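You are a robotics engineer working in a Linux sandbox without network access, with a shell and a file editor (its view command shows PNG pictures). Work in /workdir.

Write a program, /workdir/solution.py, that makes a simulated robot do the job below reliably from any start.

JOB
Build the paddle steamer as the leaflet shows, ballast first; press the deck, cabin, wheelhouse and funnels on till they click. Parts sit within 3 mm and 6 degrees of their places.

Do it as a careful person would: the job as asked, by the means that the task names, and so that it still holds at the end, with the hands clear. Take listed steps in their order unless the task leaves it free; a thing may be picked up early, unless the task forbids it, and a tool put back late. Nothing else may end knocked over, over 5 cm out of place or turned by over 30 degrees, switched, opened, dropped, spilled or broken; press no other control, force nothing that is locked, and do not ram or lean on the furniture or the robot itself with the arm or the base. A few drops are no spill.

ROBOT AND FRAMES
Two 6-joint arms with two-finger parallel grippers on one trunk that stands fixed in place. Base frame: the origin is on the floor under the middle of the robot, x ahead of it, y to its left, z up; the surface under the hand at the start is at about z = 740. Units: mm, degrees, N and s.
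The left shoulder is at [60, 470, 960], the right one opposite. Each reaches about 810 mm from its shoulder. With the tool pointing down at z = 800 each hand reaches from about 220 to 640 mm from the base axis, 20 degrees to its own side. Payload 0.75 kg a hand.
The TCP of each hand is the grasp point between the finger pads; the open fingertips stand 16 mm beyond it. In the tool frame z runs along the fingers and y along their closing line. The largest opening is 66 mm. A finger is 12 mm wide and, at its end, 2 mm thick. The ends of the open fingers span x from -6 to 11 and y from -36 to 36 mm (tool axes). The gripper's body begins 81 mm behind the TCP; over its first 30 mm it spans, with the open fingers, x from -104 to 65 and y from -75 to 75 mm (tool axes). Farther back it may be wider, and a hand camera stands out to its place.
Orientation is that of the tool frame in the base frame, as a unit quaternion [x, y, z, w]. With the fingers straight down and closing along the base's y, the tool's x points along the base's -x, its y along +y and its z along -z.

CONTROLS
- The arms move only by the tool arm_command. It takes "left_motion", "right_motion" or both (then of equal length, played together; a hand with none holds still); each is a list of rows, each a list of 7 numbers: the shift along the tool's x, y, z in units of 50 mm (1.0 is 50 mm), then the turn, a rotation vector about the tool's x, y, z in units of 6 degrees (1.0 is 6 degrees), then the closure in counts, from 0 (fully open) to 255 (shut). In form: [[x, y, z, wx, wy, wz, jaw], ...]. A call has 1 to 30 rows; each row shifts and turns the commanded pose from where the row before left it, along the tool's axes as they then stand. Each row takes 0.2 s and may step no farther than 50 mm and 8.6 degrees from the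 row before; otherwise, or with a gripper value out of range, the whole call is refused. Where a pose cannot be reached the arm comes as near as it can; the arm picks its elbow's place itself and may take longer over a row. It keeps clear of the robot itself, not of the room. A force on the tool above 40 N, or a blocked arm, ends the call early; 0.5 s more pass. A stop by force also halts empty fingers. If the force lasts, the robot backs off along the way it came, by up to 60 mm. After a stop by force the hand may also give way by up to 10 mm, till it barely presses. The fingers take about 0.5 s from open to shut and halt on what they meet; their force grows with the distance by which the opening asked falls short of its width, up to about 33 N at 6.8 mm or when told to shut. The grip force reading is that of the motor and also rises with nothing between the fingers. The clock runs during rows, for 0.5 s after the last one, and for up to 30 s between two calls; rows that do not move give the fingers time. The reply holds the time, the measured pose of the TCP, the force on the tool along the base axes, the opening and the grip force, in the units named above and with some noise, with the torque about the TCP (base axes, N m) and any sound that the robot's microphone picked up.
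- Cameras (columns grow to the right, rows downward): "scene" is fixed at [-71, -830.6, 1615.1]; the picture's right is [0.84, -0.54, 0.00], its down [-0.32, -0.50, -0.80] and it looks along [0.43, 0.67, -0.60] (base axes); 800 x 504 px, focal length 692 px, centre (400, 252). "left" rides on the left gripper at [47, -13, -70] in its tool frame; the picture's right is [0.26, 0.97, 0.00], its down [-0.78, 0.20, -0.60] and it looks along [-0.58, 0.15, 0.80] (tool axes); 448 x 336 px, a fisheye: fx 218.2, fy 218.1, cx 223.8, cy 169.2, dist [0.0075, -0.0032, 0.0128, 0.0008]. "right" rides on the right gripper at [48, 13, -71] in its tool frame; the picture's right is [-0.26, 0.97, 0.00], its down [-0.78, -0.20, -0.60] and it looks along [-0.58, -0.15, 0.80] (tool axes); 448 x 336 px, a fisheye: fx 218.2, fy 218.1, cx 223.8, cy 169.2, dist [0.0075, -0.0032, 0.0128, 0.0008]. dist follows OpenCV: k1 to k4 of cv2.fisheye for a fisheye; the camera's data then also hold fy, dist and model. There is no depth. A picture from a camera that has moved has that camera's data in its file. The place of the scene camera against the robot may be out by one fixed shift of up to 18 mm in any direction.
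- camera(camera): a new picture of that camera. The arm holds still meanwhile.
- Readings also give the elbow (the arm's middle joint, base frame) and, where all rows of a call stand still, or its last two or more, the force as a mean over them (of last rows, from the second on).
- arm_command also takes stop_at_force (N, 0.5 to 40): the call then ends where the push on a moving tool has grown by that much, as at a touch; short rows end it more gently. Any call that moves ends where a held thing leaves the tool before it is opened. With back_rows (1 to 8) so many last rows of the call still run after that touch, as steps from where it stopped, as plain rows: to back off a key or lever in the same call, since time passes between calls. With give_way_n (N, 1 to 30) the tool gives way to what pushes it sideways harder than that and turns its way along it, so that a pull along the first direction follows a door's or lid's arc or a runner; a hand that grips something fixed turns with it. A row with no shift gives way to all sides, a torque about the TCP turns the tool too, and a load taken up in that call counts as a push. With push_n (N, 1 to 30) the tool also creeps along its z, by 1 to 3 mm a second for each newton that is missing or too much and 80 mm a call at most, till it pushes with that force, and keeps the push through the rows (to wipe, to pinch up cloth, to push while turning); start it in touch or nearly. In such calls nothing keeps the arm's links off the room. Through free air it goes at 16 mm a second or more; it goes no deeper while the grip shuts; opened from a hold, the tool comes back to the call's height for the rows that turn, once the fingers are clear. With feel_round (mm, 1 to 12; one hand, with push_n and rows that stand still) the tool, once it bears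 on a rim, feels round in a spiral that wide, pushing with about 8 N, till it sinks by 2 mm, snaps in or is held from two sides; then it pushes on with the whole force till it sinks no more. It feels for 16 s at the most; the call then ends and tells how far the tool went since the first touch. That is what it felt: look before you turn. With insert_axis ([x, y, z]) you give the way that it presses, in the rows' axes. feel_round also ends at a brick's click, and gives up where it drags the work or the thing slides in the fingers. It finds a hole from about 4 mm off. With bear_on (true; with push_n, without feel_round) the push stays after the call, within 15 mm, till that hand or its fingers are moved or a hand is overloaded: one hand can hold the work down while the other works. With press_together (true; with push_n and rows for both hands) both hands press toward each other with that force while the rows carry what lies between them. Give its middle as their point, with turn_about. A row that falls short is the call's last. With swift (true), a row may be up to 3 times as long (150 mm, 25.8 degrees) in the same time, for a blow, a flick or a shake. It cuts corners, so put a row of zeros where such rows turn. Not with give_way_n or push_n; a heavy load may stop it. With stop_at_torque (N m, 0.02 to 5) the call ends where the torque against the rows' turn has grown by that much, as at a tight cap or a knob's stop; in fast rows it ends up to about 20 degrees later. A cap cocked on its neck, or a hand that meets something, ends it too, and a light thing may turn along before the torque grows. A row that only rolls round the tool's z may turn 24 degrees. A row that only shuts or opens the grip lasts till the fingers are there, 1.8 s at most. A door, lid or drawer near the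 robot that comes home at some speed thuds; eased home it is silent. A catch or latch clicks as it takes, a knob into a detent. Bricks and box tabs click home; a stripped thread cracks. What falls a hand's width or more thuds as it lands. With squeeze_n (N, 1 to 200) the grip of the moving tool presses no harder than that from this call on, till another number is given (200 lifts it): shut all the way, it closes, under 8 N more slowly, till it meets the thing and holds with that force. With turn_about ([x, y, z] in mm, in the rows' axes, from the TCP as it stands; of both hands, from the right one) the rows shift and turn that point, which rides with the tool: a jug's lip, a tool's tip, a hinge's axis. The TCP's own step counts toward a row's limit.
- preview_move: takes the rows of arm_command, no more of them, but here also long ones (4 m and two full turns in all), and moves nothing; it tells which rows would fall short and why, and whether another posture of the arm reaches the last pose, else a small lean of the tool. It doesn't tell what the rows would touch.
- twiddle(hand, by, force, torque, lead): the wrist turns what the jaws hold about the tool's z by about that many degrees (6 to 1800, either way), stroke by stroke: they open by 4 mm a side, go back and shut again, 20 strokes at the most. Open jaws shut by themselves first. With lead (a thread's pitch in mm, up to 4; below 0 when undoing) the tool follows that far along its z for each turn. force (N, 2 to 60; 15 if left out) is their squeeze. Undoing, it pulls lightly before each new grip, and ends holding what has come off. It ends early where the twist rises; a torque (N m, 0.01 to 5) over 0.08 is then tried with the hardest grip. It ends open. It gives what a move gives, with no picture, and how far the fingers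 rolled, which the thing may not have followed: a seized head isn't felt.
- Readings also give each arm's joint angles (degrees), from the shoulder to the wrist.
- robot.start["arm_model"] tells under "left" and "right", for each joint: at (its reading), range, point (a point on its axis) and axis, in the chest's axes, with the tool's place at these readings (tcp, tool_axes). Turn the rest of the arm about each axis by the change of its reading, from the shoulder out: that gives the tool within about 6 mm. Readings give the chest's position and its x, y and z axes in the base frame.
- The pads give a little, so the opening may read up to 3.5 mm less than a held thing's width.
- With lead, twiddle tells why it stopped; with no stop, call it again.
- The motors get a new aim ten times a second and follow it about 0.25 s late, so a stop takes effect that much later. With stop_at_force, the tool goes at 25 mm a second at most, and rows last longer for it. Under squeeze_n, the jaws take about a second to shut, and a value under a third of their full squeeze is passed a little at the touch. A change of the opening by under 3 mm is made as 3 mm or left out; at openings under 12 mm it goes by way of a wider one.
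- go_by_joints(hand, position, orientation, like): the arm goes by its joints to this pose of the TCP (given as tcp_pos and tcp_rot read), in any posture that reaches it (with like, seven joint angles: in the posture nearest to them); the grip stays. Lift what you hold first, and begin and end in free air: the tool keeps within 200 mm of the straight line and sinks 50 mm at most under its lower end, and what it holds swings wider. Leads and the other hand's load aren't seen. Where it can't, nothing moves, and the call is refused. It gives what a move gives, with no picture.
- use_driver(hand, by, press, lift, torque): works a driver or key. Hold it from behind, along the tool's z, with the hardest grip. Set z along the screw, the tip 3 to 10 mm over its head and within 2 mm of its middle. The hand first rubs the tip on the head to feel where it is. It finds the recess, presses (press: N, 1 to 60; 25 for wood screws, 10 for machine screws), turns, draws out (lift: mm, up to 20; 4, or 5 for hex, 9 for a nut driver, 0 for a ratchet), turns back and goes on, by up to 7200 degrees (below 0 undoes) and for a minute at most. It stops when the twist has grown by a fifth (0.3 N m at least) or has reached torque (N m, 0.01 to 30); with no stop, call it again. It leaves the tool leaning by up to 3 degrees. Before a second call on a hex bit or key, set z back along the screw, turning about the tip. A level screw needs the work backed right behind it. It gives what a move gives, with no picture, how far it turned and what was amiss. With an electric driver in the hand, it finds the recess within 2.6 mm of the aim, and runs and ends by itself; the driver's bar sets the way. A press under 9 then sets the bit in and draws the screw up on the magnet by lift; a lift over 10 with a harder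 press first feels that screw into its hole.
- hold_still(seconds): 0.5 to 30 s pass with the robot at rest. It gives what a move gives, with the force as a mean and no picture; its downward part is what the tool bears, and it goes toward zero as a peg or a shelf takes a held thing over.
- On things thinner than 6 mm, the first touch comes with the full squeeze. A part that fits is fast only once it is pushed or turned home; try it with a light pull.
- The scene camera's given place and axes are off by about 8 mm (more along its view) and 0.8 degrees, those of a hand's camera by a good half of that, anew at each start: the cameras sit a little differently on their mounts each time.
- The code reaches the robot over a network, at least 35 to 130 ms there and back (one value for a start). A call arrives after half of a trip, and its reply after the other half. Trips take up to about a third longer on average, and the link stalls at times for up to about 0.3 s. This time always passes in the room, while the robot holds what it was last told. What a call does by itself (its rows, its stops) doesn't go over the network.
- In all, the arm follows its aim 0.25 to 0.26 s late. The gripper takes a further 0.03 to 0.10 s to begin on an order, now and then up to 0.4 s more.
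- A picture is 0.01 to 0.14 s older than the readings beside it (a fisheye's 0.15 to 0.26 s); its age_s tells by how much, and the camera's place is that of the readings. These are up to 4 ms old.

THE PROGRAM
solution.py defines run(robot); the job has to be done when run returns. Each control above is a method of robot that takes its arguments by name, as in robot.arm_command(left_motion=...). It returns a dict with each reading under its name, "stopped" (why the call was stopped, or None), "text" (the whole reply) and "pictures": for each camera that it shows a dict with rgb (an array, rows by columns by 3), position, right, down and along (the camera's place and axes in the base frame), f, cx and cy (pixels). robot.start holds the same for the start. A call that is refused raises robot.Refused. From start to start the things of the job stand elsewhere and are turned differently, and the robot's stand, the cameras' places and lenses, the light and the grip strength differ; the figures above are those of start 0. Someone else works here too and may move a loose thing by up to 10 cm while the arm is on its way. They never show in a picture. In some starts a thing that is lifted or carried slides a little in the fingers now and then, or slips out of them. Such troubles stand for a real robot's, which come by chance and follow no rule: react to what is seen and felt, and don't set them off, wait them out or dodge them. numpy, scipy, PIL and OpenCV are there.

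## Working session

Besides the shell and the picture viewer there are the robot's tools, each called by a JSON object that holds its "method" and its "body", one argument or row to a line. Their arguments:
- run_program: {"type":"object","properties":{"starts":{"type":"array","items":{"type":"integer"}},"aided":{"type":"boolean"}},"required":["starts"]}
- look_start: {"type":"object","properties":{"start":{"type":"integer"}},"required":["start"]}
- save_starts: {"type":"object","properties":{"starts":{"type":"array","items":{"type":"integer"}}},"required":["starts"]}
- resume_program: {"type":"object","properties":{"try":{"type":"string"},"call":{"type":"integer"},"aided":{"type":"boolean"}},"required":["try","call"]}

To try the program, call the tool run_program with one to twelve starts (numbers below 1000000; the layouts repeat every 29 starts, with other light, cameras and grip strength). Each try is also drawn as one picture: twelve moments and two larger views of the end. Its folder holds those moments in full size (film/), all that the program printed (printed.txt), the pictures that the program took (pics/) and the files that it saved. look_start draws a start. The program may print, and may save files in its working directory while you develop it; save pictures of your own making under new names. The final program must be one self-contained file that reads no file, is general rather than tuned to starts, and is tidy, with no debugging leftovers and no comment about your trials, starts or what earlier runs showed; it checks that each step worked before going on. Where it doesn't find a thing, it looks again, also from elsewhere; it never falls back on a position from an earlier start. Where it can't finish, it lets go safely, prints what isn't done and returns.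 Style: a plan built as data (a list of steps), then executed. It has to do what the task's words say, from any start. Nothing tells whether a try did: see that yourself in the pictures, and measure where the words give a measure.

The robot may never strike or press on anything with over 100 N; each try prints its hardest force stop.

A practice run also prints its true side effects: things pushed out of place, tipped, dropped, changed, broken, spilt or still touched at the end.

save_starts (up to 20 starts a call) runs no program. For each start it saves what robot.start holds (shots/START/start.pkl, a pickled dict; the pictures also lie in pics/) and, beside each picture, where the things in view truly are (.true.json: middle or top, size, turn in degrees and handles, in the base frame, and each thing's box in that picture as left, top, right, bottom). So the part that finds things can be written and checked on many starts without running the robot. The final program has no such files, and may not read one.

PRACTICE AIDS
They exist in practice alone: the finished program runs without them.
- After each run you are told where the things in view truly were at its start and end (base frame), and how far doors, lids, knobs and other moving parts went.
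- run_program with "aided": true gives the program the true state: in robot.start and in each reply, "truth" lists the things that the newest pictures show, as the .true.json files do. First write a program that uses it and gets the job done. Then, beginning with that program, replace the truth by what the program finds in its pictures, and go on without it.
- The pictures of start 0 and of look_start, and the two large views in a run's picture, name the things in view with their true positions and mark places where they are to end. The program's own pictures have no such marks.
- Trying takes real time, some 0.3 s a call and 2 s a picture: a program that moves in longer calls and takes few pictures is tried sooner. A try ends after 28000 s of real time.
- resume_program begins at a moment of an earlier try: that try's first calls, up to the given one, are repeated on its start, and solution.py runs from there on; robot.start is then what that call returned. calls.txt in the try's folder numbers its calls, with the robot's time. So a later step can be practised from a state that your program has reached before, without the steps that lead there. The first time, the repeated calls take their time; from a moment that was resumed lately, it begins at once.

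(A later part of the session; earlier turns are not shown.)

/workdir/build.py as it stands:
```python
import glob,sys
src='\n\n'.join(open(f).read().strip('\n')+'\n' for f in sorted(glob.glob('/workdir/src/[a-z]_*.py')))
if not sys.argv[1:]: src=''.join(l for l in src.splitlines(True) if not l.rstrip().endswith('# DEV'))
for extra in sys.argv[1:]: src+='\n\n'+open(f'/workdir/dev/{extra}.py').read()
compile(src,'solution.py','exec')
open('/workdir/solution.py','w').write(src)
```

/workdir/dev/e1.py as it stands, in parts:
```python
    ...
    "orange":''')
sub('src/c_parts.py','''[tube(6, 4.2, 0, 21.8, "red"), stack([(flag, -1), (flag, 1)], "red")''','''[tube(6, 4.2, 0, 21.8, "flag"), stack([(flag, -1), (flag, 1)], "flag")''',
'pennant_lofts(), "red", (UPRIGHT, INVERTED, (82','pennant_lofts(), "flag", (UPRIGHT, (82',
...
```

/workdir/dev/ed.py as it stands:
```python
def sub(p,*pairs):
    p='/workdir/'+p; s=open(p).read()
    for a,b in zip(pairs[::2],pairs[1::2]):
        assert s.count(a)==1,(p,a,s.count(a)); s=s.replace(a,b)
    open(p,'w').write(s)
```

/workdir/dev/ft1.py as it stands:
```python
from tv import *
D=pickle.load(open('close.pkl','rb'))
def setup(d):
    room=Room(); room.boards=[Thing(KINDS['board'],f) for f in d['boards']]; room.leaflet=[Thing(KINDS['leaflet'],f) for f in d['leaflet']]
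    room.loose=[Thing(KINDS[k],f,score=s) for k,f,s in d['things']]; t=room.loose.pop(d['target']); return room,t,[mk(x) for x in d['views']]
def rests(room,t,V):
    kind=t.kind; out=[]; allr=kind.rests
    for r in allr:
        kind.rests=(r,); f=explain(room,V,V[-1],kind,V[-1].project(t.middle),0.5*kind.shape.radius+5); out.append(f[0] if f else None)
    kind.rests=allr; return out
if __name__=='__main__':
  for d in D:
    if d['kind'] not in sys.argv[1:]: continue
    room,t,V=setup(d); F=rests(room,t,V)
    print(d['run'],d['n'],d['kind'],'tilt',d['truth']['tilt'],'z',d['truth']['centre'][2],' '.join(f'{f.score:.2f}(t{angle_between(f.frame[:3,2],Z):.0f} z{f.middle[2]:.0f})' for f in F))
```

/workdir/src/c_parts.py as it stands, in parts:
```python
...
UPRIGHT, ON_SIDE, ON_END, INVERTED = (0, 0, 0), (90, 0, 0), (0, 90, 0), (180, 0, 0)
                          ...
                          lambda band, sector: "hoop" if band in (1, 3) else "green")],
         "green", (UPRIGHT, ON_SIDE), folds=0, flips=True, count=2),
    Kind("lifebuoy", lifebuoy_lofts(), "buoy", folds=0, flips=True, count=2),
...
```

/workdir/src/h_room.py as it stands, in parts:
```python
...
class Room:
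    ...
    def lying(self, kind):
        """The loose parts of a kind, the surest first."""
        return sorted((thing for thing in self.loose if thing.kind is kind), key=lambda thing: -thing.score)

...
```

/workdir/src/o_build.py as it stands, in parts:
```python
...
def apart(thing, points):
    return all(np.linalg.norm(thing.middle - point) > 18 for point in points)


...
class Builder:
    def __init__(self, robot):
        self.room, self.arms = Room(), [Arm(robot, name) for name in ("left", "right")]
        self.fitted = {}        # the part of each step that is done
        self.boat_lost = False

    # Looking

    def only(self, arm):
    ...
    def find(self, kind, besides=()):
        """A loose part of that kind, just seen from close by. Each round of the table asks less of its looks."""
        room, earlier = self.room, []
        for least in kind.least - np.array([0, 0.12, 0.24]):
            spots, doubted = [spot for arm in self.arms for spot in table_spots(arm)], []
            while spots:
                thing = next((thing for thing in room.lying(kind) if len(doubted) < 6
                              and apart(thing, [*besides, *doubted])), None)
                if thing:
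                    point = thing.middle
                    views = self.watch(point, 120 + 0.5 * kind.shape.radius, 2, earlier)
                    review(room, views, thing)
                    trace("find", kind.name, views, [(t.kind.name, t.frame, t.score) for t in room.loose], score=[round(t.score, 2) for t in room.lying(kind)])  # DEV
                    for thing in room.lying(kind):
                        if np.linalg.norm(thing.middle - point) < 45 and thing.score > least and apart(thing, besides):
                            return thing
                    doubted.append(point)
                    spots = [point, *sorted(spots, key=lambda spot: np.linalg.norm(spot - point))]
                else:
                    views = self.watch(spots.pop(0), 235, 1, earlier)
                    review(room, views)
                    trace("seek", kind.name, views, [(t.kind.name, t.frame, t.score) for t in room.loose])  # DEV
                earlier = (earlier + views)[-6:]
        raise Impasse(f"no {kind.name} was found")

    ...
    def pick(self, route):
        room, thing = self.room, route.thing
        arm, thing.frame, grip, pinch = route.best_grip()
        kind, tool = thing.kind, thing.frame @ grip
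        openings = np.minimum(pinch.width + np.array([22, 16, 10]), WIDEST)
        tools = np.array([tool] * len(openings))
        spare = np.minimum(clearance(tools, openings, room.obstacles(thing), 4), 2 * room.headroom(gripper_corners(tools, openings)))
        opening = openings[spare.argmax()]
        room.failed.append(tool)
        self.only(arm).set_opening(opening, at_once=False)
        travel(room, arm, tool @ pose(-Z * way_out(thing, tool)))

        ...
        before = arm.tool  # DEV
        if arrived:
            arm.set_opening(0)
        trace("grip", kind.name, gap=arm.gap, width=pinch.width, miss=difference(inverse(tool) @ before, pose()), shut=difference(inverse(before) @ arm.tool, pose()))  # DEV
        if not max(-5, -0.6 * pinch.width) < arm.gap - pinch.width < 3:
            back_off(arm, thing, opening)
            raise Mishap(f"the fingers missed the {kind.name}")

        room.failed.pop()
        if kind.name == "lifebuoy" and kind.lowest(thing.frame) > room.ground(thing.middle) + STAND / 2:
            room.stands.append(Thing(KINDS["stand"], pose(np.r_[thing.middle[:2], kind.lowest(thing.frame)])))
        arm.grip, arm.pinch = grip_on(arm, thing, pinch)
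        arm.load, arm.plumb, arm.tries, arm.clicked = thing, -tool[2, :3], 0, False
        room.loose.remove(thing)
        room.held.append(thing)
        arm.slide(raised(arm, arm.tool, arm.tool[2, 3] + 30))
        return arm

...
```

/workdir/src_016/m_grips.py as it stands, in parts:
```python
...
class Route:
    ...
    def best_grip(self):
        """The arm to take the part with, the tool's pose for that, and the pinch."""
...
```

```bash
cd /workdir && cat dev/hook.py dev/ed.py; ls runs | tail -30; cat dev/tv.py dev/tr.py dev/calls.py
```

```text
import pickle as _pk, os as _os, time as _time
np.set_printoptions(suppress=True, precision=2, linewidth=200)
def _dump(o):
    if isinstance(o, Kind): return ('K', o.name)
    if isinstance(o, _Proxy): return ('R',)
    if isinstance(o, (Builder, Room, Arm, Thing, Pinch)):
        if id(o) in _seen: return ('ref', id(o))
        _seen.add(id(o)); return ('O', type(o).__name__, id(o), {k: _dump(v) for k, v in vars(o).items() if k not in ('views', 'sounds')})
    if isinstance(o, list): return ('L', [_dump(x) for x in o])
    if isinstance(o, dict): return ('D', {k: _dump(v) for k, v in o.items()})
    return ('V', o)
def _load(d, robot, memo):
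    if d[0] == 'K': return KINDS[d[1]]
    if d[0] == 'R': return robot
    if d[0] == 'ref': return memo[d[1]]
    if d[0] == 'O':
        o = memo[d[2]] = object.__new__(globals()[d[1]]); o.clicked = False
        for k, v in d[3].items(): setattr(o, k, _load(v, robot, memo))
        return o
    if d[0] == 'L': return [_load(x, robot, memo) for x in d[1]]
    if d[0] == 'D': return {k: _load(v, robot, memo) for k, v in d[1].items()}
    return d[1]
class _Proxy:
    def __init__(s, robot): s.robot, s.start, s.Refused, s.n, s.t, s.last = robot, robot.start, robot.Refused, 0, robot.start['time'], robot.start; s.mark, s.step = 10**6, None
    def __getattr__(s, name):
        def call(**k):
            if s.n - getattr(s, 'mark') > 260: raise _Stop
            s.n += 1; r = getattr(s.robot, name)(**k); s.t = r.get('time', s.t); s.last = r
            with open('log.pk', 'ab') as f: _pk.dump(('call', s.n, name, k, {a: b for a, b in r.items() if a != 'pictures'}), f)
            heard = [l for l in r['text'].split('\n') if any(w in l.lower() for w in ('heard', 'sound', 'click', 'thud', 'microphone'))]
            if heard or r.get('stopped'): trace('  !', f"{r.get('stopped') or ''} {heard}"[:200])
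            return r
        return call
def trace(tag, name, views=(), things=(), **k):
    f = lambda v: f'{v:.2f}' if isinstance(v, float) else ' '.join(f'{x:.1f}' if len(v) > 2 else f'{x:.2f}' for x in v) if isinstance(v, (np.ndarray, list)) and np.ndim(v) == 1 else '' if isinstance(v, np.ndarray) else str(v)
    with open('trace.txt', 'a') as o: o.write(f'{_R.n} {_R.t:.0f}s {tag} {name} ' + ' '.join(f'{a}[{f(v)}]' for a, v in k.items()) + '\n')
    with open('log.pk', 'ab') as o:
        _pk.dump(('trace', _R.n, tag, name, [dict(pic=dict(rgb=v.raw, f=v.focal[0], fy=v.focal[1], cx=v.centre[0], cy=v.centre[1], dist=v.fisheye), gains=v.arm.gains, frame=v.frame, tool=v.fingers[0][1], gap=v.gap, arm=v.arm.name) for v in views], list(things), k), o)
def checkpoint(builder, step):
    global _seen; _seen = set()
    if _R.step != step.name: _R.mark, _R.step = _R.n, step.name
    _pk.dump((_dump(builder), step.name), open(f'cp{_R.n}.pk', 'wb')); trace('==', step.name, cpu=_time.process_time() - _T0)
    if _os.path.exists('/workdir/stop.txt') and (step.name in open('/workdir/stop.txt').read().split('\n') or 'now' in open('/workdir/stop.txt').read()): raise _Stop
class _Stop(Exception): pass
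_run, _survey, _Builder, _carry = run, survey, Builder, Builder.carry_out
def run(robot):
    global _R, survey, Builder, _T0
    _R = _Proxy(robot); _T0 = _time.process_time()
    if robot.start['time'] > 5:
        path = open('/workdir/resume.txt').read().strip(); state, name = _pk.load(open(path, 'rb')); _R.n = int(path.split('cp')[-1][:-3])
        b = _load(state, _R, {}); survey = _Builder.count_parts = lambda *a: None; _Builder.__init__ = lambda s, r: vars(s).update(vars(b))
    try: _run(_R)
    except _Stop: pass
    print(f'calls {_R.n} time {_R.t:.0f} cpu {_time.process_time() - _T0:.0f}')
def sub(p,*pairs):
    p='/workdir/'+p; s=open(p).read()
    for a,b in zip(pairs[::2],pairs[1::2]):
        assert s.count(a)==1,(p,a,s.count(a)); s=s.replace(a,b)
    open(p,'w').write(s)
012_start19
012_start2
012_start23
012_start8
013_start14
013_start8
014_start14
014_start19
014_start2
014_start8
015_start19
016_start10
016_start14
016_start16
016_start2
016_start3
016_start8
017_start10
017_start16
018_start0
019_start10
019_start11
019_start13
019_start15
019_start17
019_start20
019_start4
019_start5
019_start6
019_start9
"""tv.py RUN call[,call..] [zoom half] : draws the traced views"""
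from ld import *
def entries(run):
    with open(f'/workdir/runs/{run}/log.pk','rb') as f:
        while True:
            try: yield pickle.load(f)
            except EOFError: return
def mk(d):
    v=View(d['pic'],d['gains']); v.place(d['frame'],fingers(d['gap'],.4),d['tool']); v.gap=d['gap']; return v
def traced(run,calls=None,tags=None):
    for e in entries(run):
        if e[0]=='trace' and e[4] and (calls is None or e[1] in calls) and (tags is None or e[2] in tags):
            yield e[1],e[2],e[3],[mk(d) for d in e[4]],[Thing(KINDS[k],f,score=s) for k,f,s in e[5]],e[6]
if __name__=='__main__':
    ims=[]; args=sys.argv[1:]; plain='p' in args; half=[float(a[1:]) for a in args if a[0]=='z']; args=[a for a in args if a[0] not in 'pz']
    for run,calls in zip(args[::2],args[1::2]):
        for n,tag,name,V,T,k in traced(run,list(map(int,calls.split(',')))):
            for v in V:
                if half:
                    c=[t for t in T if t.kind.name in name] or T; t=min(c,key=lambda t:np.linalg.norm(t.middle-v.eye))
                    im=zoom(v,[] if plain else [t.solid]+[u.solid for u in T if u is not t],t.middle,half[0],400)
                else: im=draw(v,[] if plain else [t.solid for t in T],sc=1.5)
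                cv2.putText(im,f'{run[4:]} {n} {tag} {name}',(3,14),0,.5,(255,255,0)); ims.append(im)
    sheet(ims,min(len(ims),4 if half else 3 if len(ims)!=4 else 2))
"""tr.py RUN word [a-b]: truth of things over time"""
from tv import *
run,word=sys.argv[1:3]; a,b=map(int,sys.argv[3].split('-')) if len(sys.argv)>3 else (0,9999); last=None
for e in entries(run):
    if e[0]=='call' and a<=e[1]<=b and e[4].get('truth'):
        T=[(t['name'][-8:],[round(x) for x in t['centre']],round(t['yaw']),t.get('tilt')) for t in e[4]['truth'] if word in t['name'] and 'centre' in t]
        if T and T!=last: print(e[1],round(e[4].get('time',0)),e[2],*T); last=T
from tv import *
run=sys.argv[1]; a,b=map(int,sys.argv[2].split('-'))
for e in entries(run):
    if e[0]=='call' and a<=e[1]<=b:
        r=e[4]
        if 't' in sys.argv[3:]: print(e[1],e[2],r['text'][:900]); continue
        if e[2]=='camera': continue
        h=e[3].get('hand') or [k for k in e[3] if k.endswith('_motion')][0].split('_')[0]
        print(e[1],e[2],h,len(e[3].get(h+'_motion',[])),r[h+'_tcp_pos'],'F',r[h+'_force'],'T',r[h+'_torque'],'gap',r[h+'_finger_gap'],r[h+'_finger_force'],r['stopped'])
```

View /workdir/start0/pics/000_scene.png

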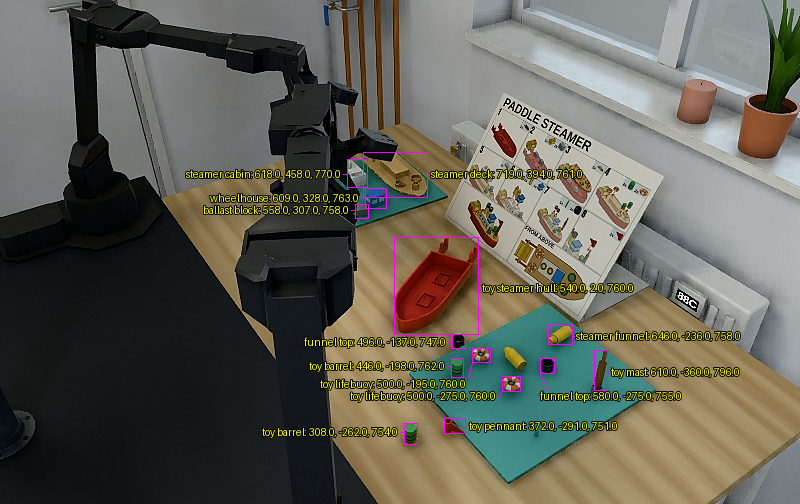

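```bash
cd /workdir && rm -f stop.txt && cp -r src src_020 && cd dev && python - <<'E'
from ed import sub
sub('src/c_parts.py','''"green", (UPRIGHT, ON_SIDE), folds=0, flips=True, count=2),''','''"green", (UPRIGHT, ON_SIDE), folds=0, flips=True, count=2, least=0.85),''')
sub('src/o_build.py','''        self.boat_lost = False

''','''        self.boat_lost = False
        self.troubles = []      # where parts lay that could not be taken

''','''                thing = next((thing for thing in room.lying(kind) if len(doubted) < 6
                              and apart(thing, [*besides, *doubted])), None)
''','''                options = [thing for thing in room.lying(kind) if len(doubted) < 6 and apart(thing, [*besides, *doubted])]
                thing = min(options, default=None, key=lambda thing: sum(not apart(thing, [at]) for at in self.troubles))
''','''                    for thing in room.lying(kind):
''','''                    for thing in sorted(room.lying(kind), key=lambda thing: not apart(thing, self.troubles)):
''','''        arm, thing.frame, grip, pinch = route.best_grip()
''','''        self.troubles.append(thing.middle)
        arm, thing.frame, grip, pinch = route.best_grip()
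''','''        room.failed.pop()
        if kind.name == "lifebuoy"''','''        room.failed.pop()
        self.troubles.pop()
        if kind.name == "lifebuoy"''')
E
cd .. && python build.py hook
```

```text
(no output)
```

{"method": "run_program", "body": {
  "starts": [39,41,48,32],
  "aided": true
}}

```text
start 39: the program ran to its end; ended at 1439 s after 754 calls; force stops 0; side effects: none; picture: runs/020_start39/film.png
truly, at the start (base frame, mm): toy steamer hull middle [476.0, 97.0, 760.0], turned -168.0 degrees; ballast block middle [529.0, 337.0, 758.0], turned -91.0 degrees; ballast block middle [528.0, 267.0, 758.0], turned -91.0 degrees; paddle wheel middle [535.0, 434.0, 774.0], turned -91.0 degrees; funnel top middle [611.0, -195.0, 755.0], turned 105.0 degrees; toy lifebuoy middle [500.0, -195.0, 760.0], turned -90.0 degrees; toy barrel middle [457.0, -215.0, 762.0], turned 55.0 degrees; funnel top middle [575.0, -238.0, 755.0], turned -5.0 degrees; toy lifebuoy middle [500.0, -275.0, 760.0], turned -90.0 degrees; toy barrel middle [466.0, -409.0, 762.0], turned -54.0 degrees; toy mast middle [610.0, -360.0, 796.0], turned -90.0 degrees; toy pennant middle [393.0, -324.0, 759.0], turned -25.0 degrees; steamer deck middle [739.0, 358.0, 761.0], turned -91.0 degrees; steamer cabin middle [473.0, 508.0, 766.0], turned -169.0 degrees; wheelhouse middle [603.0, 272.0, 763.0], turned 119.0 degrees; steamer funnel middle [679.0, -208.0, 758.0], turned 72.0 degrees
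truly, at the end (base frame, mm): toy steamer hull middle [267.0, -14.0, 760.0], turned -90.0 degrees; paddle wheel middle [268.0, 103.0, 770.0], turned 90.0 degrees; funnel top middle [267.0, 18.0, 852.0], turned -167.0 degrees; toy lifebuoy middle [292.0, 51.0, 783.0], turned 15.0 degrees; toy barrel middle [245.0, -81.0, 792.0], turned 39.0 degrees; funnel top middle [267.0, -10.0, 852.0], turned 41.0 degrees; toy lifebuoy middle [243.0, 52.0, 783.0], turned 46.0 degrees; toy barrel middle [289.0, -82.0, 792.0], turned 35.0 degrees; toy mast middle [267.0, -116.0, 826.0], turned -164.0 degrees; toy pennant middle [267.0, -104.0, 859.0], turned -91.0 degrees; steamer deck middle [267.0, -38.0, 781.0], turned -90.0 degrees; steamer cabin middle [267.0, -14.0, 800.0], turned -90.0 degrees; wheelhouse middle [267.0, -42.0, 823.0], turned 90.0 degrees; steamer funnel middle [267.0, -10.0, 831.0], turned 28.0 degrees; steamer funnel middle [267.0, 17.0, 831.0], turned 42.0 degrees; small toy parts board middle [539.0, -280.0, 751.0], turned -90.0 degrees
wheelhouse: the wheelhouse does not go home
wheelhouse: the wheelhouse does not go home
wheelhouse: the wheelhouse does not go home
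fore funnel top: the fore funnel top does not go home
fore funnel top: the fore funnel top does not go home
The paddle steamer is built.
calls 754 time 1439 cpu 104

start 41: the program ran to its end; ended at 1580 s after 847 calls; force stops 0; side effects: none; picture: runs/020_start41/film.png
truly, at the start (base frame, mm): toy steamer hull middle [456.0, -116.0, 760.0], turned -28.0 degrees; ballast block middle [494.0, 423.0, 750.0], turned 156.0 degrees; ballast block middle [510.0, 170.0, 758.0], turned -90.0 degrees; paddle wheel middle [515.0, 336.0, 774.0], turned -90.0 degrees; funnel top middle [635.0, -341.0, 755.0], turned 97.0 degrees; toy lifebuoy middle [500.0, -295.0, 760.0], turned -90.0 degrees; toy barrel middle [455.0, -318.0, 762.0], turned 24.0 degrees; funnel top middle [617.0, -297.0, 755.0], turned -108.0 degrees; toy lifebuoy middle [500.0, -375.0, 760.0], turned -90.0 degrees; toy barrel middle [392.0, -401.0, 762.0], turned -38.0 degrees; toy mast middle [610.0, -460.0, 796.0], turned -90.0 degrees; toy pennant middle [366.0, -481.0, 744.0], turned -104.0 degrees; steamer deck middle [720.0, 263.0, 761.0], turned -90.0 degrees; steamer cabin middle [615.0, 320.0, 770.0], turned -90.0 degrees; wheelhouse middle [615.0, 190.0, 763.0], turned -90.0 degrees; steamer funnel middle [660.0, -295.0, 771.0], turned -90.0 degrees
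truly, at the end (base frame, mm): toy steamer hull middle [279.0, -19.0, 760.0], turned -91.0 degrees; paddle wheel middle [281.0, 98.0, 770.0], turned -91.0 degrees; funnel top middle [279.0, -15.0, 852.0], turned -10.0 degrees; toy lifebuoy middle [305.0, 45.0, 783.0], turned 45.0 degrees; toy barrel middle [300.0, -87.0, 792.0], turned 10.0 degrees; funnel top middle [280.0, 11.0, 852.0], turned -139.0 degrees; toy lifebuoy middle [256.0, 45.0, 783.0], turned 1.0 degrees; toy barrel middle [256.0, -86.0, 792.0], turned -129.0 degrees; toy mast middle [277.0, -121.0, 826.0], turned -31.0 degrees; toy pennant middle [278.0, -109.0, 859.0], turned -91.0 degrees; steamer deck middle [279.0, -43.0, 781.0], turned -91.0 degrees; steamer cabin middle [279.0, -19.0, 800.0], turned -91.0 degrees; wheelhouse middle [279.0, -47.0, 823.0], turned -91.0 degrees; steamer funnel middle [279.0, -15.0, 831.0], turned 0.0 degrees; steamer funnel middle [280.0, 12.0, 831.0], turned -154.0 degrees; small toy parts board middle [540.0, -380.0, 751.0], turned -90.0 degrees
wheelhouse: the wheelhouse does not go home
fore funnel top: the funnel top cannot be gripped where it lies
pennant: the pennant cannot be gripped where it lies
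pennant: the fingers missed the pennant
The paddle steamer is built.
calls 847 time 1580 cpu 111

start 48: the program ran to its end; ended at 1819 s after 960 calls; force stops 0; side effects: none; picture: runs/020_start48/film.png
truly, at the start (base frame, mm): toy steamer hull middle [506.0, 72.0, 760.0], turned -33.0 degrees; ballast block middle [559.0, 278.0, 758.0], turned -176.0 degrees; ballast block middle [496.0, 262.0, 758.0], turned -74.0 degrees; paddle wheel middle [540.0, 458.0, 774.0], turned -96.0 degrees; funnel top middle [580.0, -195.0, 755.0], turned -90.0 degrees; toy lifebuoy middle [500.0, -195.0, 760.0], turned -90.0 degrees; toy barrel middle [447.0, -188.0, 762.0], turned 111.0 degrees; funnel top middle [493.0, -155.0, 755.0], turned -92.0 degrees; toy lifebuoy middle [500.0, -275.0, 760.0], turned -90.0 degrees; toy barrel middle [460.0, -433.0, 754.0], turned -38.0 degrees; toy mast middle [610.0, -360.0, 796.0], turned -90.0 degrees; toy pennant middle [390.0, -441.0, 744.0], turned 42.0 degrees; steamer deck middle [737.0, 364.0, 761.0], turned -96.0 degrees; steamer cabin middle [638.0, 432.0, 770.0], turned -96.0 degrees; wheelhouse middle [447.0, 509.0, 755.0], turned -152.0 degrees; steamer funnel middle [680.0, -224.0, 758.0], turned -171.0 degrees
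truly, at the end (base frame, mm): toy steamer hull middle [276.0, -19.0, 760.0], turned -90.0 degrees; paddle wheel middle [276.0, 98.0, 770.0], turned 90.0 degrees; funnel top middle [579.0, -195.0, 755.0], turned -90.0 degrees; toy lifebuoy middle [300.0, 45.0, 783.0], turned -119.0 degrees; funnel top middle [492.0, -155.0, 755.0], turned -92.0 degrees; toy lifebuoy middle [252.0, 46.0, 783.0], turned -45.0 degrees; toy mast middle [275.0, -121.0, 826.0], turned 15.0 degrees; toy pennant middle [390.0, -441.0, 744.0], turned 42.0 degrees; steamer deck middle [275.0, -43.0, 781.0], turned -90.0 degrees; steamer cabin middle [276.0, -19.0, 800.0], turned -90.0 degrees; steamer funnel middle [276.0, 12.0, 831.0], turned -120.0 degrees; large toy parts board middle [638.0, 377.0, 746.0], turned -96.0 degrees; steamer leaflet middle [805.0, 0.0, 873.0], turned -90.0 degrees; small toy parts board middle [539.0, -280.0, 751.0], turned -90.0 degrees
deck: the left arm fell short: stopped in row 5 (left hand): the held thing left the tool; the c
deck: the left arm fell short: stopped in row 4 (left hand): the held thing left the tool; the c
aft funnel: the aft funnel does not go home
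mast: the mast is not where it was
mast: the mast is not where it was
mast: the mast is not in its place
mast: the mast cannot be gripped where it lies
mast: the mast cannot be gripped where it lies
calls 960 time 1819 cpu 150

start 32: the program ran to its end; ended at 1624 s after 844 calls; force stops 0; side effects: none; picture: runs/020_start32/film.png
truly, at the start (base frame, mm): toy steamer hull middle [490.0, 67.0, 760.0], turned -148.0 degrees; ballast block middle [460.0, 494.0, 750.0], turned -99.0 degrees; ballast block middle [521.0, 324.0, 758.0], turned 86.0 degrees; paddle wheel middle [543.0, 446.0, 774.0], turned -90.0 degrees; funnel top middle [561.0, -211.0, 755.0], turned 116.0 degrees; toy lifebuoy middle [500.0, -195.0, 760.0], turned -90.0 degrees; toy barrel middle [427.0, -366.0, 762.0], turned 57.0 degrees; funnel top middle [624.0, -203.0, 755.0], turned 151.0 degrees; toy lifebuoy middle [500.0, -275.0, 760.0], turned -90.0 degrees; toy barrel middle [355.0, -392.0, 750.0], turned -83.0 degrees; toy mast middle [610.0, -360.0, 796.0], turned -90.0 degrees; toy pennant middle [363.0, -273.0, 744.0], turned 82.0 degrees; steamer deck middle [749.0, 373.0, 761.0], turned -90.0 degrees; steamer cabin middle [643.0, 430.0, 770.0], turned -90.0 degrees; wheelhouse middle [612.0, 288.0, 763.0], turned 25.0 degrees; steamer funnel middle [663.0, -234.0, 758.0], turned -112.0 degrees
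truly, at the end (base frame, mm): toy steamer hull middle [275.0, -20.0, 760.0], turned -90.0 degrees; paddle wheel middle [275.0, 97.0, 770.0], turned -90.0 degrees; funnel top middle [275.0, -17.0, 852.0], turned 8.0 degrees; toy lifebuoy middle [297.0, 45.0, 783.0], turned 165.0 degrees; toy barrel middle [254.0, -88.0, 792.0], turned 28.0 degrees; funnel top middle [275.0, 11.0, 852.0], turned 150.0 degrees; toy lifebuoy middle [251.0, 45.0, 783.0], turned 165.0 degrees; toy barrel middle [298.0, -88.0, 792.0], turned 144.0 degrees; toy mast middle [276.0, -122.0, 826.0], turned -165.0 degrees; toy pennant middle [276.0, -111.0, 859.0], turned -90.0 degrees; steamer deck middle [275.0, -44.0, 781.0], turned -89.0 degrees; steamer cabin middle [275.0, -20.0, 800.0], turned -89.0 degrees; wheelhouse middle [275.0, -48.0, 823.0], turned -89.0 degrees; steamer funnel middle [275.0, -16.0, 831.0], turned -164.0 degrees; steamer funnel middle [275.0, 11.0, 831.0], turned 65.0 degrees; small toy parts board middle [539.0, -280.0, 751.0], turned -90.0 degrees
aft funnel: the funnel cannot be gripped where it lies
pennant: the right arm fell short: stopped in row 22 (right hand): the held thing left the tool; th
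pennant: the fingers missed the pennant
pennant: the fingers missed the pennant
pennant: the fingers missed the pennant
pennant: the fingers missed the pennant
pennant: the fingers missed the pennant
pennant: the fingers missed the pennant
pennant: the fingers missed the pennant
The paddle steamer is built.
calls 844 time 1624 cpu 100
```

```bash
cd /workdir && awk '/== mast/{f=1} f' runs/020_start48/trace.txt | cut -c1-190 | head -90
```

```text
699 1290s == mast cpu[116.34]
707 1312s find mast score[1.42]
711 1322s last mast score[0.92] moved[0.5 0.3 -0.0 0.2 -0.0 -0.8] cost[0.12] tilt[0.04]
711 1322s MISHAP the mast is not where it was 
711 1322s == mast cpu[117.57]
717 1330s find mast score[1.29]
721 1339s last mast score[0.80] moved[-0.0 0.6 -0.0 0.0 0.1 -0.4] cost[0.12] tilt[0.06]
721 1339s MISHAP the mast is not where it was 
721 1339s == mast cpu[118.67]
727 1347s find mast score[1.21]
730 1354s last mast score[1.33] moved[0.5 0.1 -0.1 0.1 -0.1 0.1] cost[0.19] tilt[0.18]
734 1360s grip mast gap[10.90] width[12] miss[-0.5 -0.3 -0.6 0.1 0.2 -0.2] shut[0.4 0.2 0.0 -0.0 0.0 0.0]
737 1366s held mast best[0] q[0.4 0.4 0.3 -0.1 -0.2 -0.2] change[0.1 0.0 -0.2 -0.0 -0.2 -0.0] grip[] plumb[0.0 -0.0 1.0]
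737 1366s boat  q[0.30] length[1003.81] moved[0.2 -2.2 -0.6 0.4 -0.1 0.6] z[1.33]
737 1366s aim mast off[-0.1 3.7 38.8 -0.3 0.2 -0.5]
740 1369s held mast best[0] q[0.2 0.1 0.2 0.1 -0.1 -0.2] change[0.1 0.0 -0.2 0.0 -0.2 0.0] grip[] plumb[0.0 -0.0 1.0]
740 1369s boat  q[0.27] length[1064.44] moved[-0.1 0.2 0.2 -0.0 -0.2 -0.0] z[1.52]
740 1369s aim mast off[0.1 -0.3 20.6 -0.0 0.0 0.3]
740 1369s over  off[0.1 -0.3 20.6]
741 1371s in  off[-0.1 1.0 11.7] want[11]
742 1373s seat  off[-0.1 0.6 0.9]
745 1377s boat  q[0.27] length[1142.83] moved[-0.5 0.9 -0.6 0.1 0.2 -0.3] z[0.91]
745 1377s check mast score[-0.08] off[0.5 0.0 0.0 0.5 -0.6 -0.0]
750 1385s boat  q[0.28] length[1579.82] moved[1.0 -0.1 0.6 0.2 -0.1 -0.2] z[1.47]
750 1385s check mast score[0.39] off[-0.3 -0.7 0.4 -0.8 0.4 -0.1]
750 1385s MISHAP the mast is not in its place 
750 1385s == mast cpu[121.27]
756 1393s find mast score[0.78]
759 1400s seek mast 
762 1405s seek mast 
765 1412s seek mast 
770 1423s seek mast 
775 1430s seek mast 
778 1435s seek mast 
783 1445s seek mast 
788 1456s seek mast 
795 1469s find mast score[0.69]
798 1476s seek mast 
804 1489s find mast score[0.91]
810 1502s find mast score[0.77]
813 1510s seek mast 
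820 1526s find mast score[0.90]
823 1534s seek mast 
826 1537s seek mast 
833 1551s find mast score[0.87]
837 1560s seek mast 
840 1564s seek mast 
845 1575s seek mast 
849 1585s seek mast 
852 1591s seek mast 
855 1596s seek mast 
863 1615s find mast score[0.93]
863 1615s MISHAP the mast cannot be gripped where it lies 
863 1615s == mast cpu[137.60]
869 1629s find mast score[0.83]
872 1636s seek mast 
875 1641s seek mast 
878 1645s seek mast 
884 1658s find mast score[0.89]
888 1669s seek mast 
893 1682s seek mast 
898 1693s seek mast 
903 1704s seek mast 
908 1714s seek mast 
911 1720s seek mast 
916 1728s seek mast 
921 1738s seek mast 
926 1748s seek mast 
929 1754s seek mast 
932 1760s seek mast 
940 1775s find mast score[0.84]
940 1775s MISHAP the mast cannot be gripped where it lies 
940 1775s == mast cpu[147.30]
946 1786s find mast score[0.89]
949 1793s seek mast 
952 1798s seek mast 
956 1809s seek mast 
```

```bash
cd /workdir && awk '/== wheelhouse/{f=1} /== mast/{f=0} f' runs/020_start39/trace.txt | cut -c1-170 | head -70
```

```text
524 1008s == wheelhouse cpu[72.77]
532 1027s find wheelhouse score[1.42]
536 1038s last wheelhouse score[1.36] moved[-0.6 1.3 0.1 0.1 0.1 -0.2] cost[0.61] tilt[7.64]
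540 1043s grip wheelhouse gap[35.10] width[37] miss[0.2 -0.9 -0.4 0.1 0.1 -0.0] shut[0.1 0.1 -0.0 0.0 0.0 0.0]
543 1051s held wheelhouse best[0] q[1.4 1.3 1.3 1.3 1.1 1.1] change[-0.2 0.0 0.1 -0.0 0.4 0.0] grip[] plumb[-0.1 0.0 1.0]
543 1051s boat  q[0.47] length[765.15] moved[4.1 -2.8 -0.1 -0.2 0.0 0.5] z[-0.34]
543 1051s aim wheelhouse off[-5.9 -0.2 32.1 -0.6 -0.1 -0.7]
549 1058s held wheelhouse best[0] q[1.4 1.3 1.3 1.3 1.1 1.1] change[-0.2 0.0 0.1 -0.1 0.6 -0.0] grip[] plumb[-0.1 0.0 1.0]
549 1058s boat  q[0.49] length[904.42] moved[-0.3 0.3 0.3 0.1 0.2 -0.0] z[-0.07]
549 1058s aim wheelhouse off[-0.4 -0.6 15.1 -0.6 -0.2 0.1]
551 1061s over  off[0.4 -0.3 15.3]
552 1063s in  off[0.2 -0.8 8.1] want[4.30]
552 1063s MISHAP the wheelhouse does not go home 
552 1063s == wheelhouse cpu[75.35]
554 1067s held wheelhouse best[0] q[1.4 1.4 1.4 1.4 1.1 1.1] change[-0.2 0.0 0.1 0.0 0.5 0.0] grip[] plumb[-0.1 0.0 1.0]
554 1067s boat  q[0.51] length[833.09] moved[0.2 -0.0 -0.0 -0.1 -0.1 -0.1] z[-0.09]
554 1067s aim wheelhouse off[0.5 -0.8 32.8 -0.7 -0.0 -0.1]
558 1072s held wheelhouse best[0] q[1.4 1.3 1.3 1.3 1.1 1.1] change[-0.2 0.0 0.1 -0.0 0.6 0.0] grip[] plumb[-0.1 0.0 1.0]
558 1072s boat  q[0.49] length[874.51] moved[-0.1 0.1 -0.2 0.1 0.0 -0.1] z[-0.27]
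558 1072s aim wheelhouse off[0.3 -0.0 15.2 -0.6 -0.1 0.0]
558 1072s over  off[0.3 -0.0 15.2]
559 1074s in  off[0.9 -1.3 8.4] want[4.30]
559 1074s MISHAP the wheelhouse does not go home 
559 1074s == wheelhouse cpu[77.13]
567 1094s reboat  moved[-3.0 6.0 0.0 0.0 0.0 -0.0]
567 1094s boat  q[0.45] length[2240.59] moved[-0.4 -2.5 0.1 -0.3 -0.1 0.1] z[-0.14]
574 1117s held wheelhouse best[0] q[1.4 1.3 1.3 1.3 1.1 1.1] change[-0.3 0.0 0.1 -0.0 0.5 0.1] grip[] plumb[-0.1 0.0 1.0]
574 1117s boat  q[0.50] length[733.92] moved[3.9 -4.6 -0.1 0.0 -0.0 -0.0] z[-0.21]
574 1117s aim wheelhouse off[-5.2 4.0 32.4 -0.5 0.1 -0.6]
580 1124s held wheelhouse best[0] q[1.4 1.3 1.3 1.3 1.1 1.1] change[-0.2 0.0 0.1 0.0 0.7 0.0] grip[] plumb[-0.1 0.0 1.0]
580 1124s boat  q[0.49] length[896.65] moved[-0.9 0.9 -0.2 0.3 0.2 -0.0] z[-0.38]
580 1124s aim wheelhouse off[0.2 0.6 15.2 -0.5 -0.2 0.0]
583 1129s over  off[0.2 0.2 15.7]
584 1131s in  off[0.7 -0.5 7.7] want[4.30]
584 1131s MISHAP the wheelhouse does not go home 
584 1131s == wheelhouse cpu[82.28]
586 1135s held wheelhouse best[0] q[1.4 1.4 1.4 1.4 1.1 1.1] change[-0.2 0.1 0.1 -0.1 0.5 0.0] grip[] plumb[-0.1 0.0 1.0]
586 1135s boat  q[0.51] length[852.38] moved[0.3 0.0 0.1 -0.1 -0.1 -0.0] z[-0.30]
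586 1135s aim wheelhouse off[-1.3 -0.9 32.3 -0.5 0.2 -0.1]
592 1142s held wheelhouse best[0] q[1.4 1.3 1.3 1.3 1.1 1.1] change[-0.3 0.1 0.1 0.1 0.5 0.1] grip[] plumb[-0.1 0.0 1.0]
592 1142s boat  q[0.50] length[885.32] moved[0.1 -0.0 0.1 0.0 0.1 0.0] z[-0.21]
592 1142s aim wheelhouse off[-0.5 1.7 14.8 -0.1 -0.3 -0.2]
595 1147s over  off[-0.6 0.4 15.4]
596 1149s in  off[-0.6 0.2 5.6] want[4.30]
597 1150s seat  off[-0.0 -0.6 1.3]
598 1151s press  push[10] F[-0.5 0.9 7.4] went[0.1 0.1 -0.1 0.0 0.0 0.0]
599 1152s press  push[15] F[-0.1 -0.5 13.5] went[0.1 0.3 -0.2 0.1 0.0 0.0]
600 1153s   !  ['heard: snap'] 
600 1153s press  push[20] F[-1.6 2.9 19.4] went[0.3 0.2 -1.0 0.1 -0.0 0.0]
604 1158s boat  q[0.52] length[1003.92] moved[0.5 -1.5 0.1 -0.1 0.0 0.1] z[-0.14]
```

```bash
cd /workdir/dev && export OMP_NUM_THREADS=1 OPENBLAS_NUM_THREADS=1 && python tv.py 020_start48 711,721,730,737,740,745,750 z70 p
```

```text
(no output)
```

View /workdir/v/m.png

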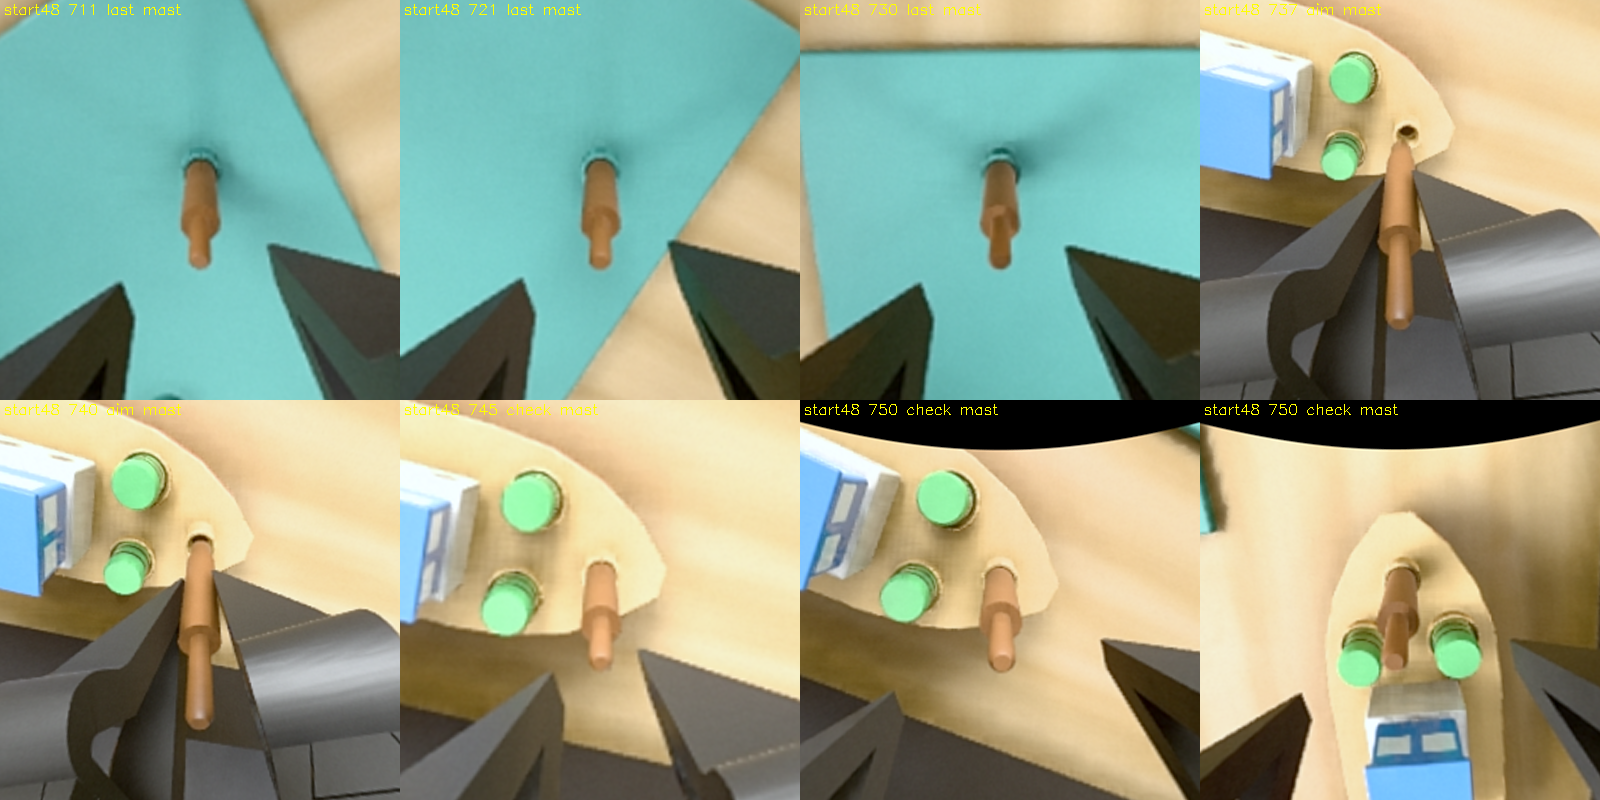

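```bash
cd /workdir/dev && cat ld.py ds.py ft4.py h2.py | head -150; du -sh ../runs; df -h /workdir | tail -1
```

```text
from core import *
from fake import Fake
def load(s,run='012'):
    L=pickle.load(open(f'/workdir/runs/{run}_start{s}/log.pkl','rb')); R=Fake(s); arms=[Arm(R,n) for n in ('left','right')]; V=[]
    for l in L:
        a=arms[l['arm']=='right']; v=View(l['pic'],a.gains); v.arm,v.read,v.gap,v.tag,v.truth=a,l['read'],l['gap'],l['tag'],l['truth']; V.append(a.placed(v))
    return arms,V
NAME={'hull':'hull','ballast':'ballast','wheelhouse':'wheelhouse','paddle':'wheel','funnel top':'funnel top','lifebuoy':'lifebuoy','barrel':'barrel','mast':'mast','pennant':'pennant','deck':'deck','cabin':'cabin','steamer funnel':'funnel'}
def kname(t): return next(v for k,v in NAME.items() if k in t['name'])
def draw(view,items,sc=2,others=(),gamma=.8,col=(255,0,255),img=None):
    im=img if img is not None else cv2.resize((255*(view.rgb.clip(0,255)/255)**gamma).astype('u1'),None,fx=sc,fy=sc,interpolation=cv2.INTER_CUBIC)
    for sh,T in items:
        e=Edges(view,sh,T,[b for b in [*items,*others] if b[1] is not T],3000)
        for p in (e.pixels+.5)*sc-.5: cv2.circle(im,(int(round(p[0])),int(round(p[1]))),0 if sc<3 else 1,col,-1)
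    return im
def zoom(v,items,centre,half,n=300,others=(),gamma=.8,text=''):
    z=unit(np.array(centre)-v.eye); r=unit(np.cross(v.frame[:3,1],z)); d=np.cross(z,r)
    dist=np.linalg.norm(np.array(centre)-v.eye)
    w=View(dict(rgb=np.zeros((n,n,3)),f=n/2/half*dist,cx=n/2,cy=n/2)); w.frame=pose(v.eye,np.c_[r,d,z]); w.fingers=v.fingers
    g=np.stack(np.meshgrid(np.arange(n),np.arange(n)),-1); uv=v.project(v.eye+w.rays(g)*100).astype('f4')
    im=cv2.remap(v.rgb,uv,None,cv2.INTER_CUBIC); im=(255*(im.clip(0,255)/255)**gamma).astype('u1')
    for k,(sh,T) in enumerate(items):
        e=Edges(w,sh,T,[b for b in [*items,*others] if b[1] is not T],3000)
        for p in e.pixels: cv2.rectangle(im,(int(round(p[0]-.5)),int(round(p[1]-.5))),(int(round(p[0]+.5)),int(round(p[1]+.5))),(255,0,255) if k==0 else (0,255,255),-1)
    cv2.putText(im,text,(3,14),0,.45,(255,255,0)); return im
def loadcal(s):
    arms,V=load(s); C=pickle.load(open(f'cal{s}.pkl','rb')); room=Room()
    for a,(o,m,g) in zip(arms,C["arms"]): a.offsets,a.mount,a.gains=o,m,g
    [(v.arm.placed(v),v.develop(v.arm.gains)) for v in V]
    room.boards=[Thing(KINDS['board'],f) for f in C['boards']]; room.leaflet=[Thing(KINDS['leaflet'],C['leaflet'])]; room.boat=[Thing(KINDS['hull'],C['hull'])]
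    return arms,V,room
"""collects close views of loose parts with their truth -> close.pkl"""
from sv import *
out=[]
for run in sorted(os.listdir('/workdir/runs')):
    if run[:3]<'016' or not os.path.exists(f'/workdir/runs/{run}/log.pk'): continue
    truth={}; boards=None; cps=sorted(int(f[2:-3]) for f in os.listdir(f'/workdir/runs/{run}') if f.startswith('cp'))
    if not cps: continue
    st=pickle.load(open(f'/workdir/runs/{run}/cp{cps[0]}.pk','rb'))[0]
    boards=[b[3]['frame'][1] for b in st[3]['room'][3]['boards'][1]]; leaflet=[b[3]['frame'][1] for b in st[3]['room'][3]['leaflet'][1]]; recent=[]
    for e in entries(run):
        if e[0]=='call' and e[4].get('truth'): recent=recent[-1:]+[e[4]['truth']]
        if e[0]=='trace' and e[2]=='find' and len(e[4])==2 and not (run=='017_start10' and 470<e[1]<700):
            if run=='017_start10' and e[1]>700: boards=[pose([433,-351,740],turn(Z*-128))]
            V=[mk(d) for d in e[4]]; T=[Thing(KINDS[k],f,score=s) for k,f,s in e[5]]; c=[t for t in T if t.kind.name==e[3]]
            if not c: continue
            aimed=lambda p: sum(angle_between(p-v.eye,v.fingers[0][1][:3,:3]@(SIGHT*[1,1 if d['arm']=='left' else -1,1])) for v,d in zip(V,e[4]))
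            t=min(c,key=lambda t:aimed(t.middle)); tt=[u for r in recent for u in r if 'centre' in u and any(k in u['name'] for k in NAME) and kname(u)==e[3] and np.linalg.norm(u['centre']-t.middle)<25]
            if tt and aimed(t.middle)<30: out.append(dict(run=run,n=e[1],kind=e[3],views=e[4],things=e[5],target=T.index(t),truth=tt[-1],boards=boards,leaflet=leaflet))
pickle.dump(out,open('close.pkl','wb')); import collections; print(collections.Counter(o['kind'] for o in out))
from ft1 import *
ims=[]
for d in D:
    if d['kind'] not in sys.argv[1:]: continue
    room,t,V=setup(d); F=rests(room,t,V); txt=''
    for f in F:
        g=fit(V,[(f.kind.shape,pose())],f.frame,doubt(.1,.1),NEAR,[],WOBBLE); txt+=f" | {f.score:.2f} q{g.quality:.2f} t{angle_between(f.frame[:3,2],Z):.0f}"
    print(d['run'],d['n'],d['kind'],'tilt',d['truth']['tilt'],d['truth']['centre'][2],txt)
    if d['kind']=='pennant': ims+=[zoom(v,[f.solid] if f else [],F[0].middle,26,230,gamma=.6,text=f"{d['n']} {f and f.score or 0:.2f}") for f in (None,F[0],F[1]) for v in V]
if ims: sheet(ims[:36],6)
from tv import *
import core
H=pickle.load(open('held.pkl','rb')); R=[]
def tr(tag,name,**k): R.append((h['run'],h['n'],name,k['best'],k['q'],k['change']))
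core.__dict__['trace']=tr
class A: pass
for h in H:
    if len(sys.argv)>1 and h['kind'] not in sys.argv[1:]: continue
    room=Room(); room.boat=[Thing(KINDS[a],b) for a,b in h['others']]; a=A(); a.load=Thing(KINDS[h['kind']],pose()); a.tool=h['view']['tool']; a.gap=9; a.pinch=Pinch(0,0,10); a.grip=h['grip']; a.plumb=h['plumb']
    regard(room,a,mk(h['view']))
for r in R:
    if r[3] and r[2]!='hull': print(*r[:4],r[4],r[5].round(1))
for name in KINDS:
    a=[r for r in R if r[2]==name]
    if a: print(name,len(a),'best',np.percentile([max(r[4]) for r in a],[0,10,50]),np.median([r[5] for r in a],0))
3.3G	../runs
/dev/vda        252G  5.2G   76G   7% /
```

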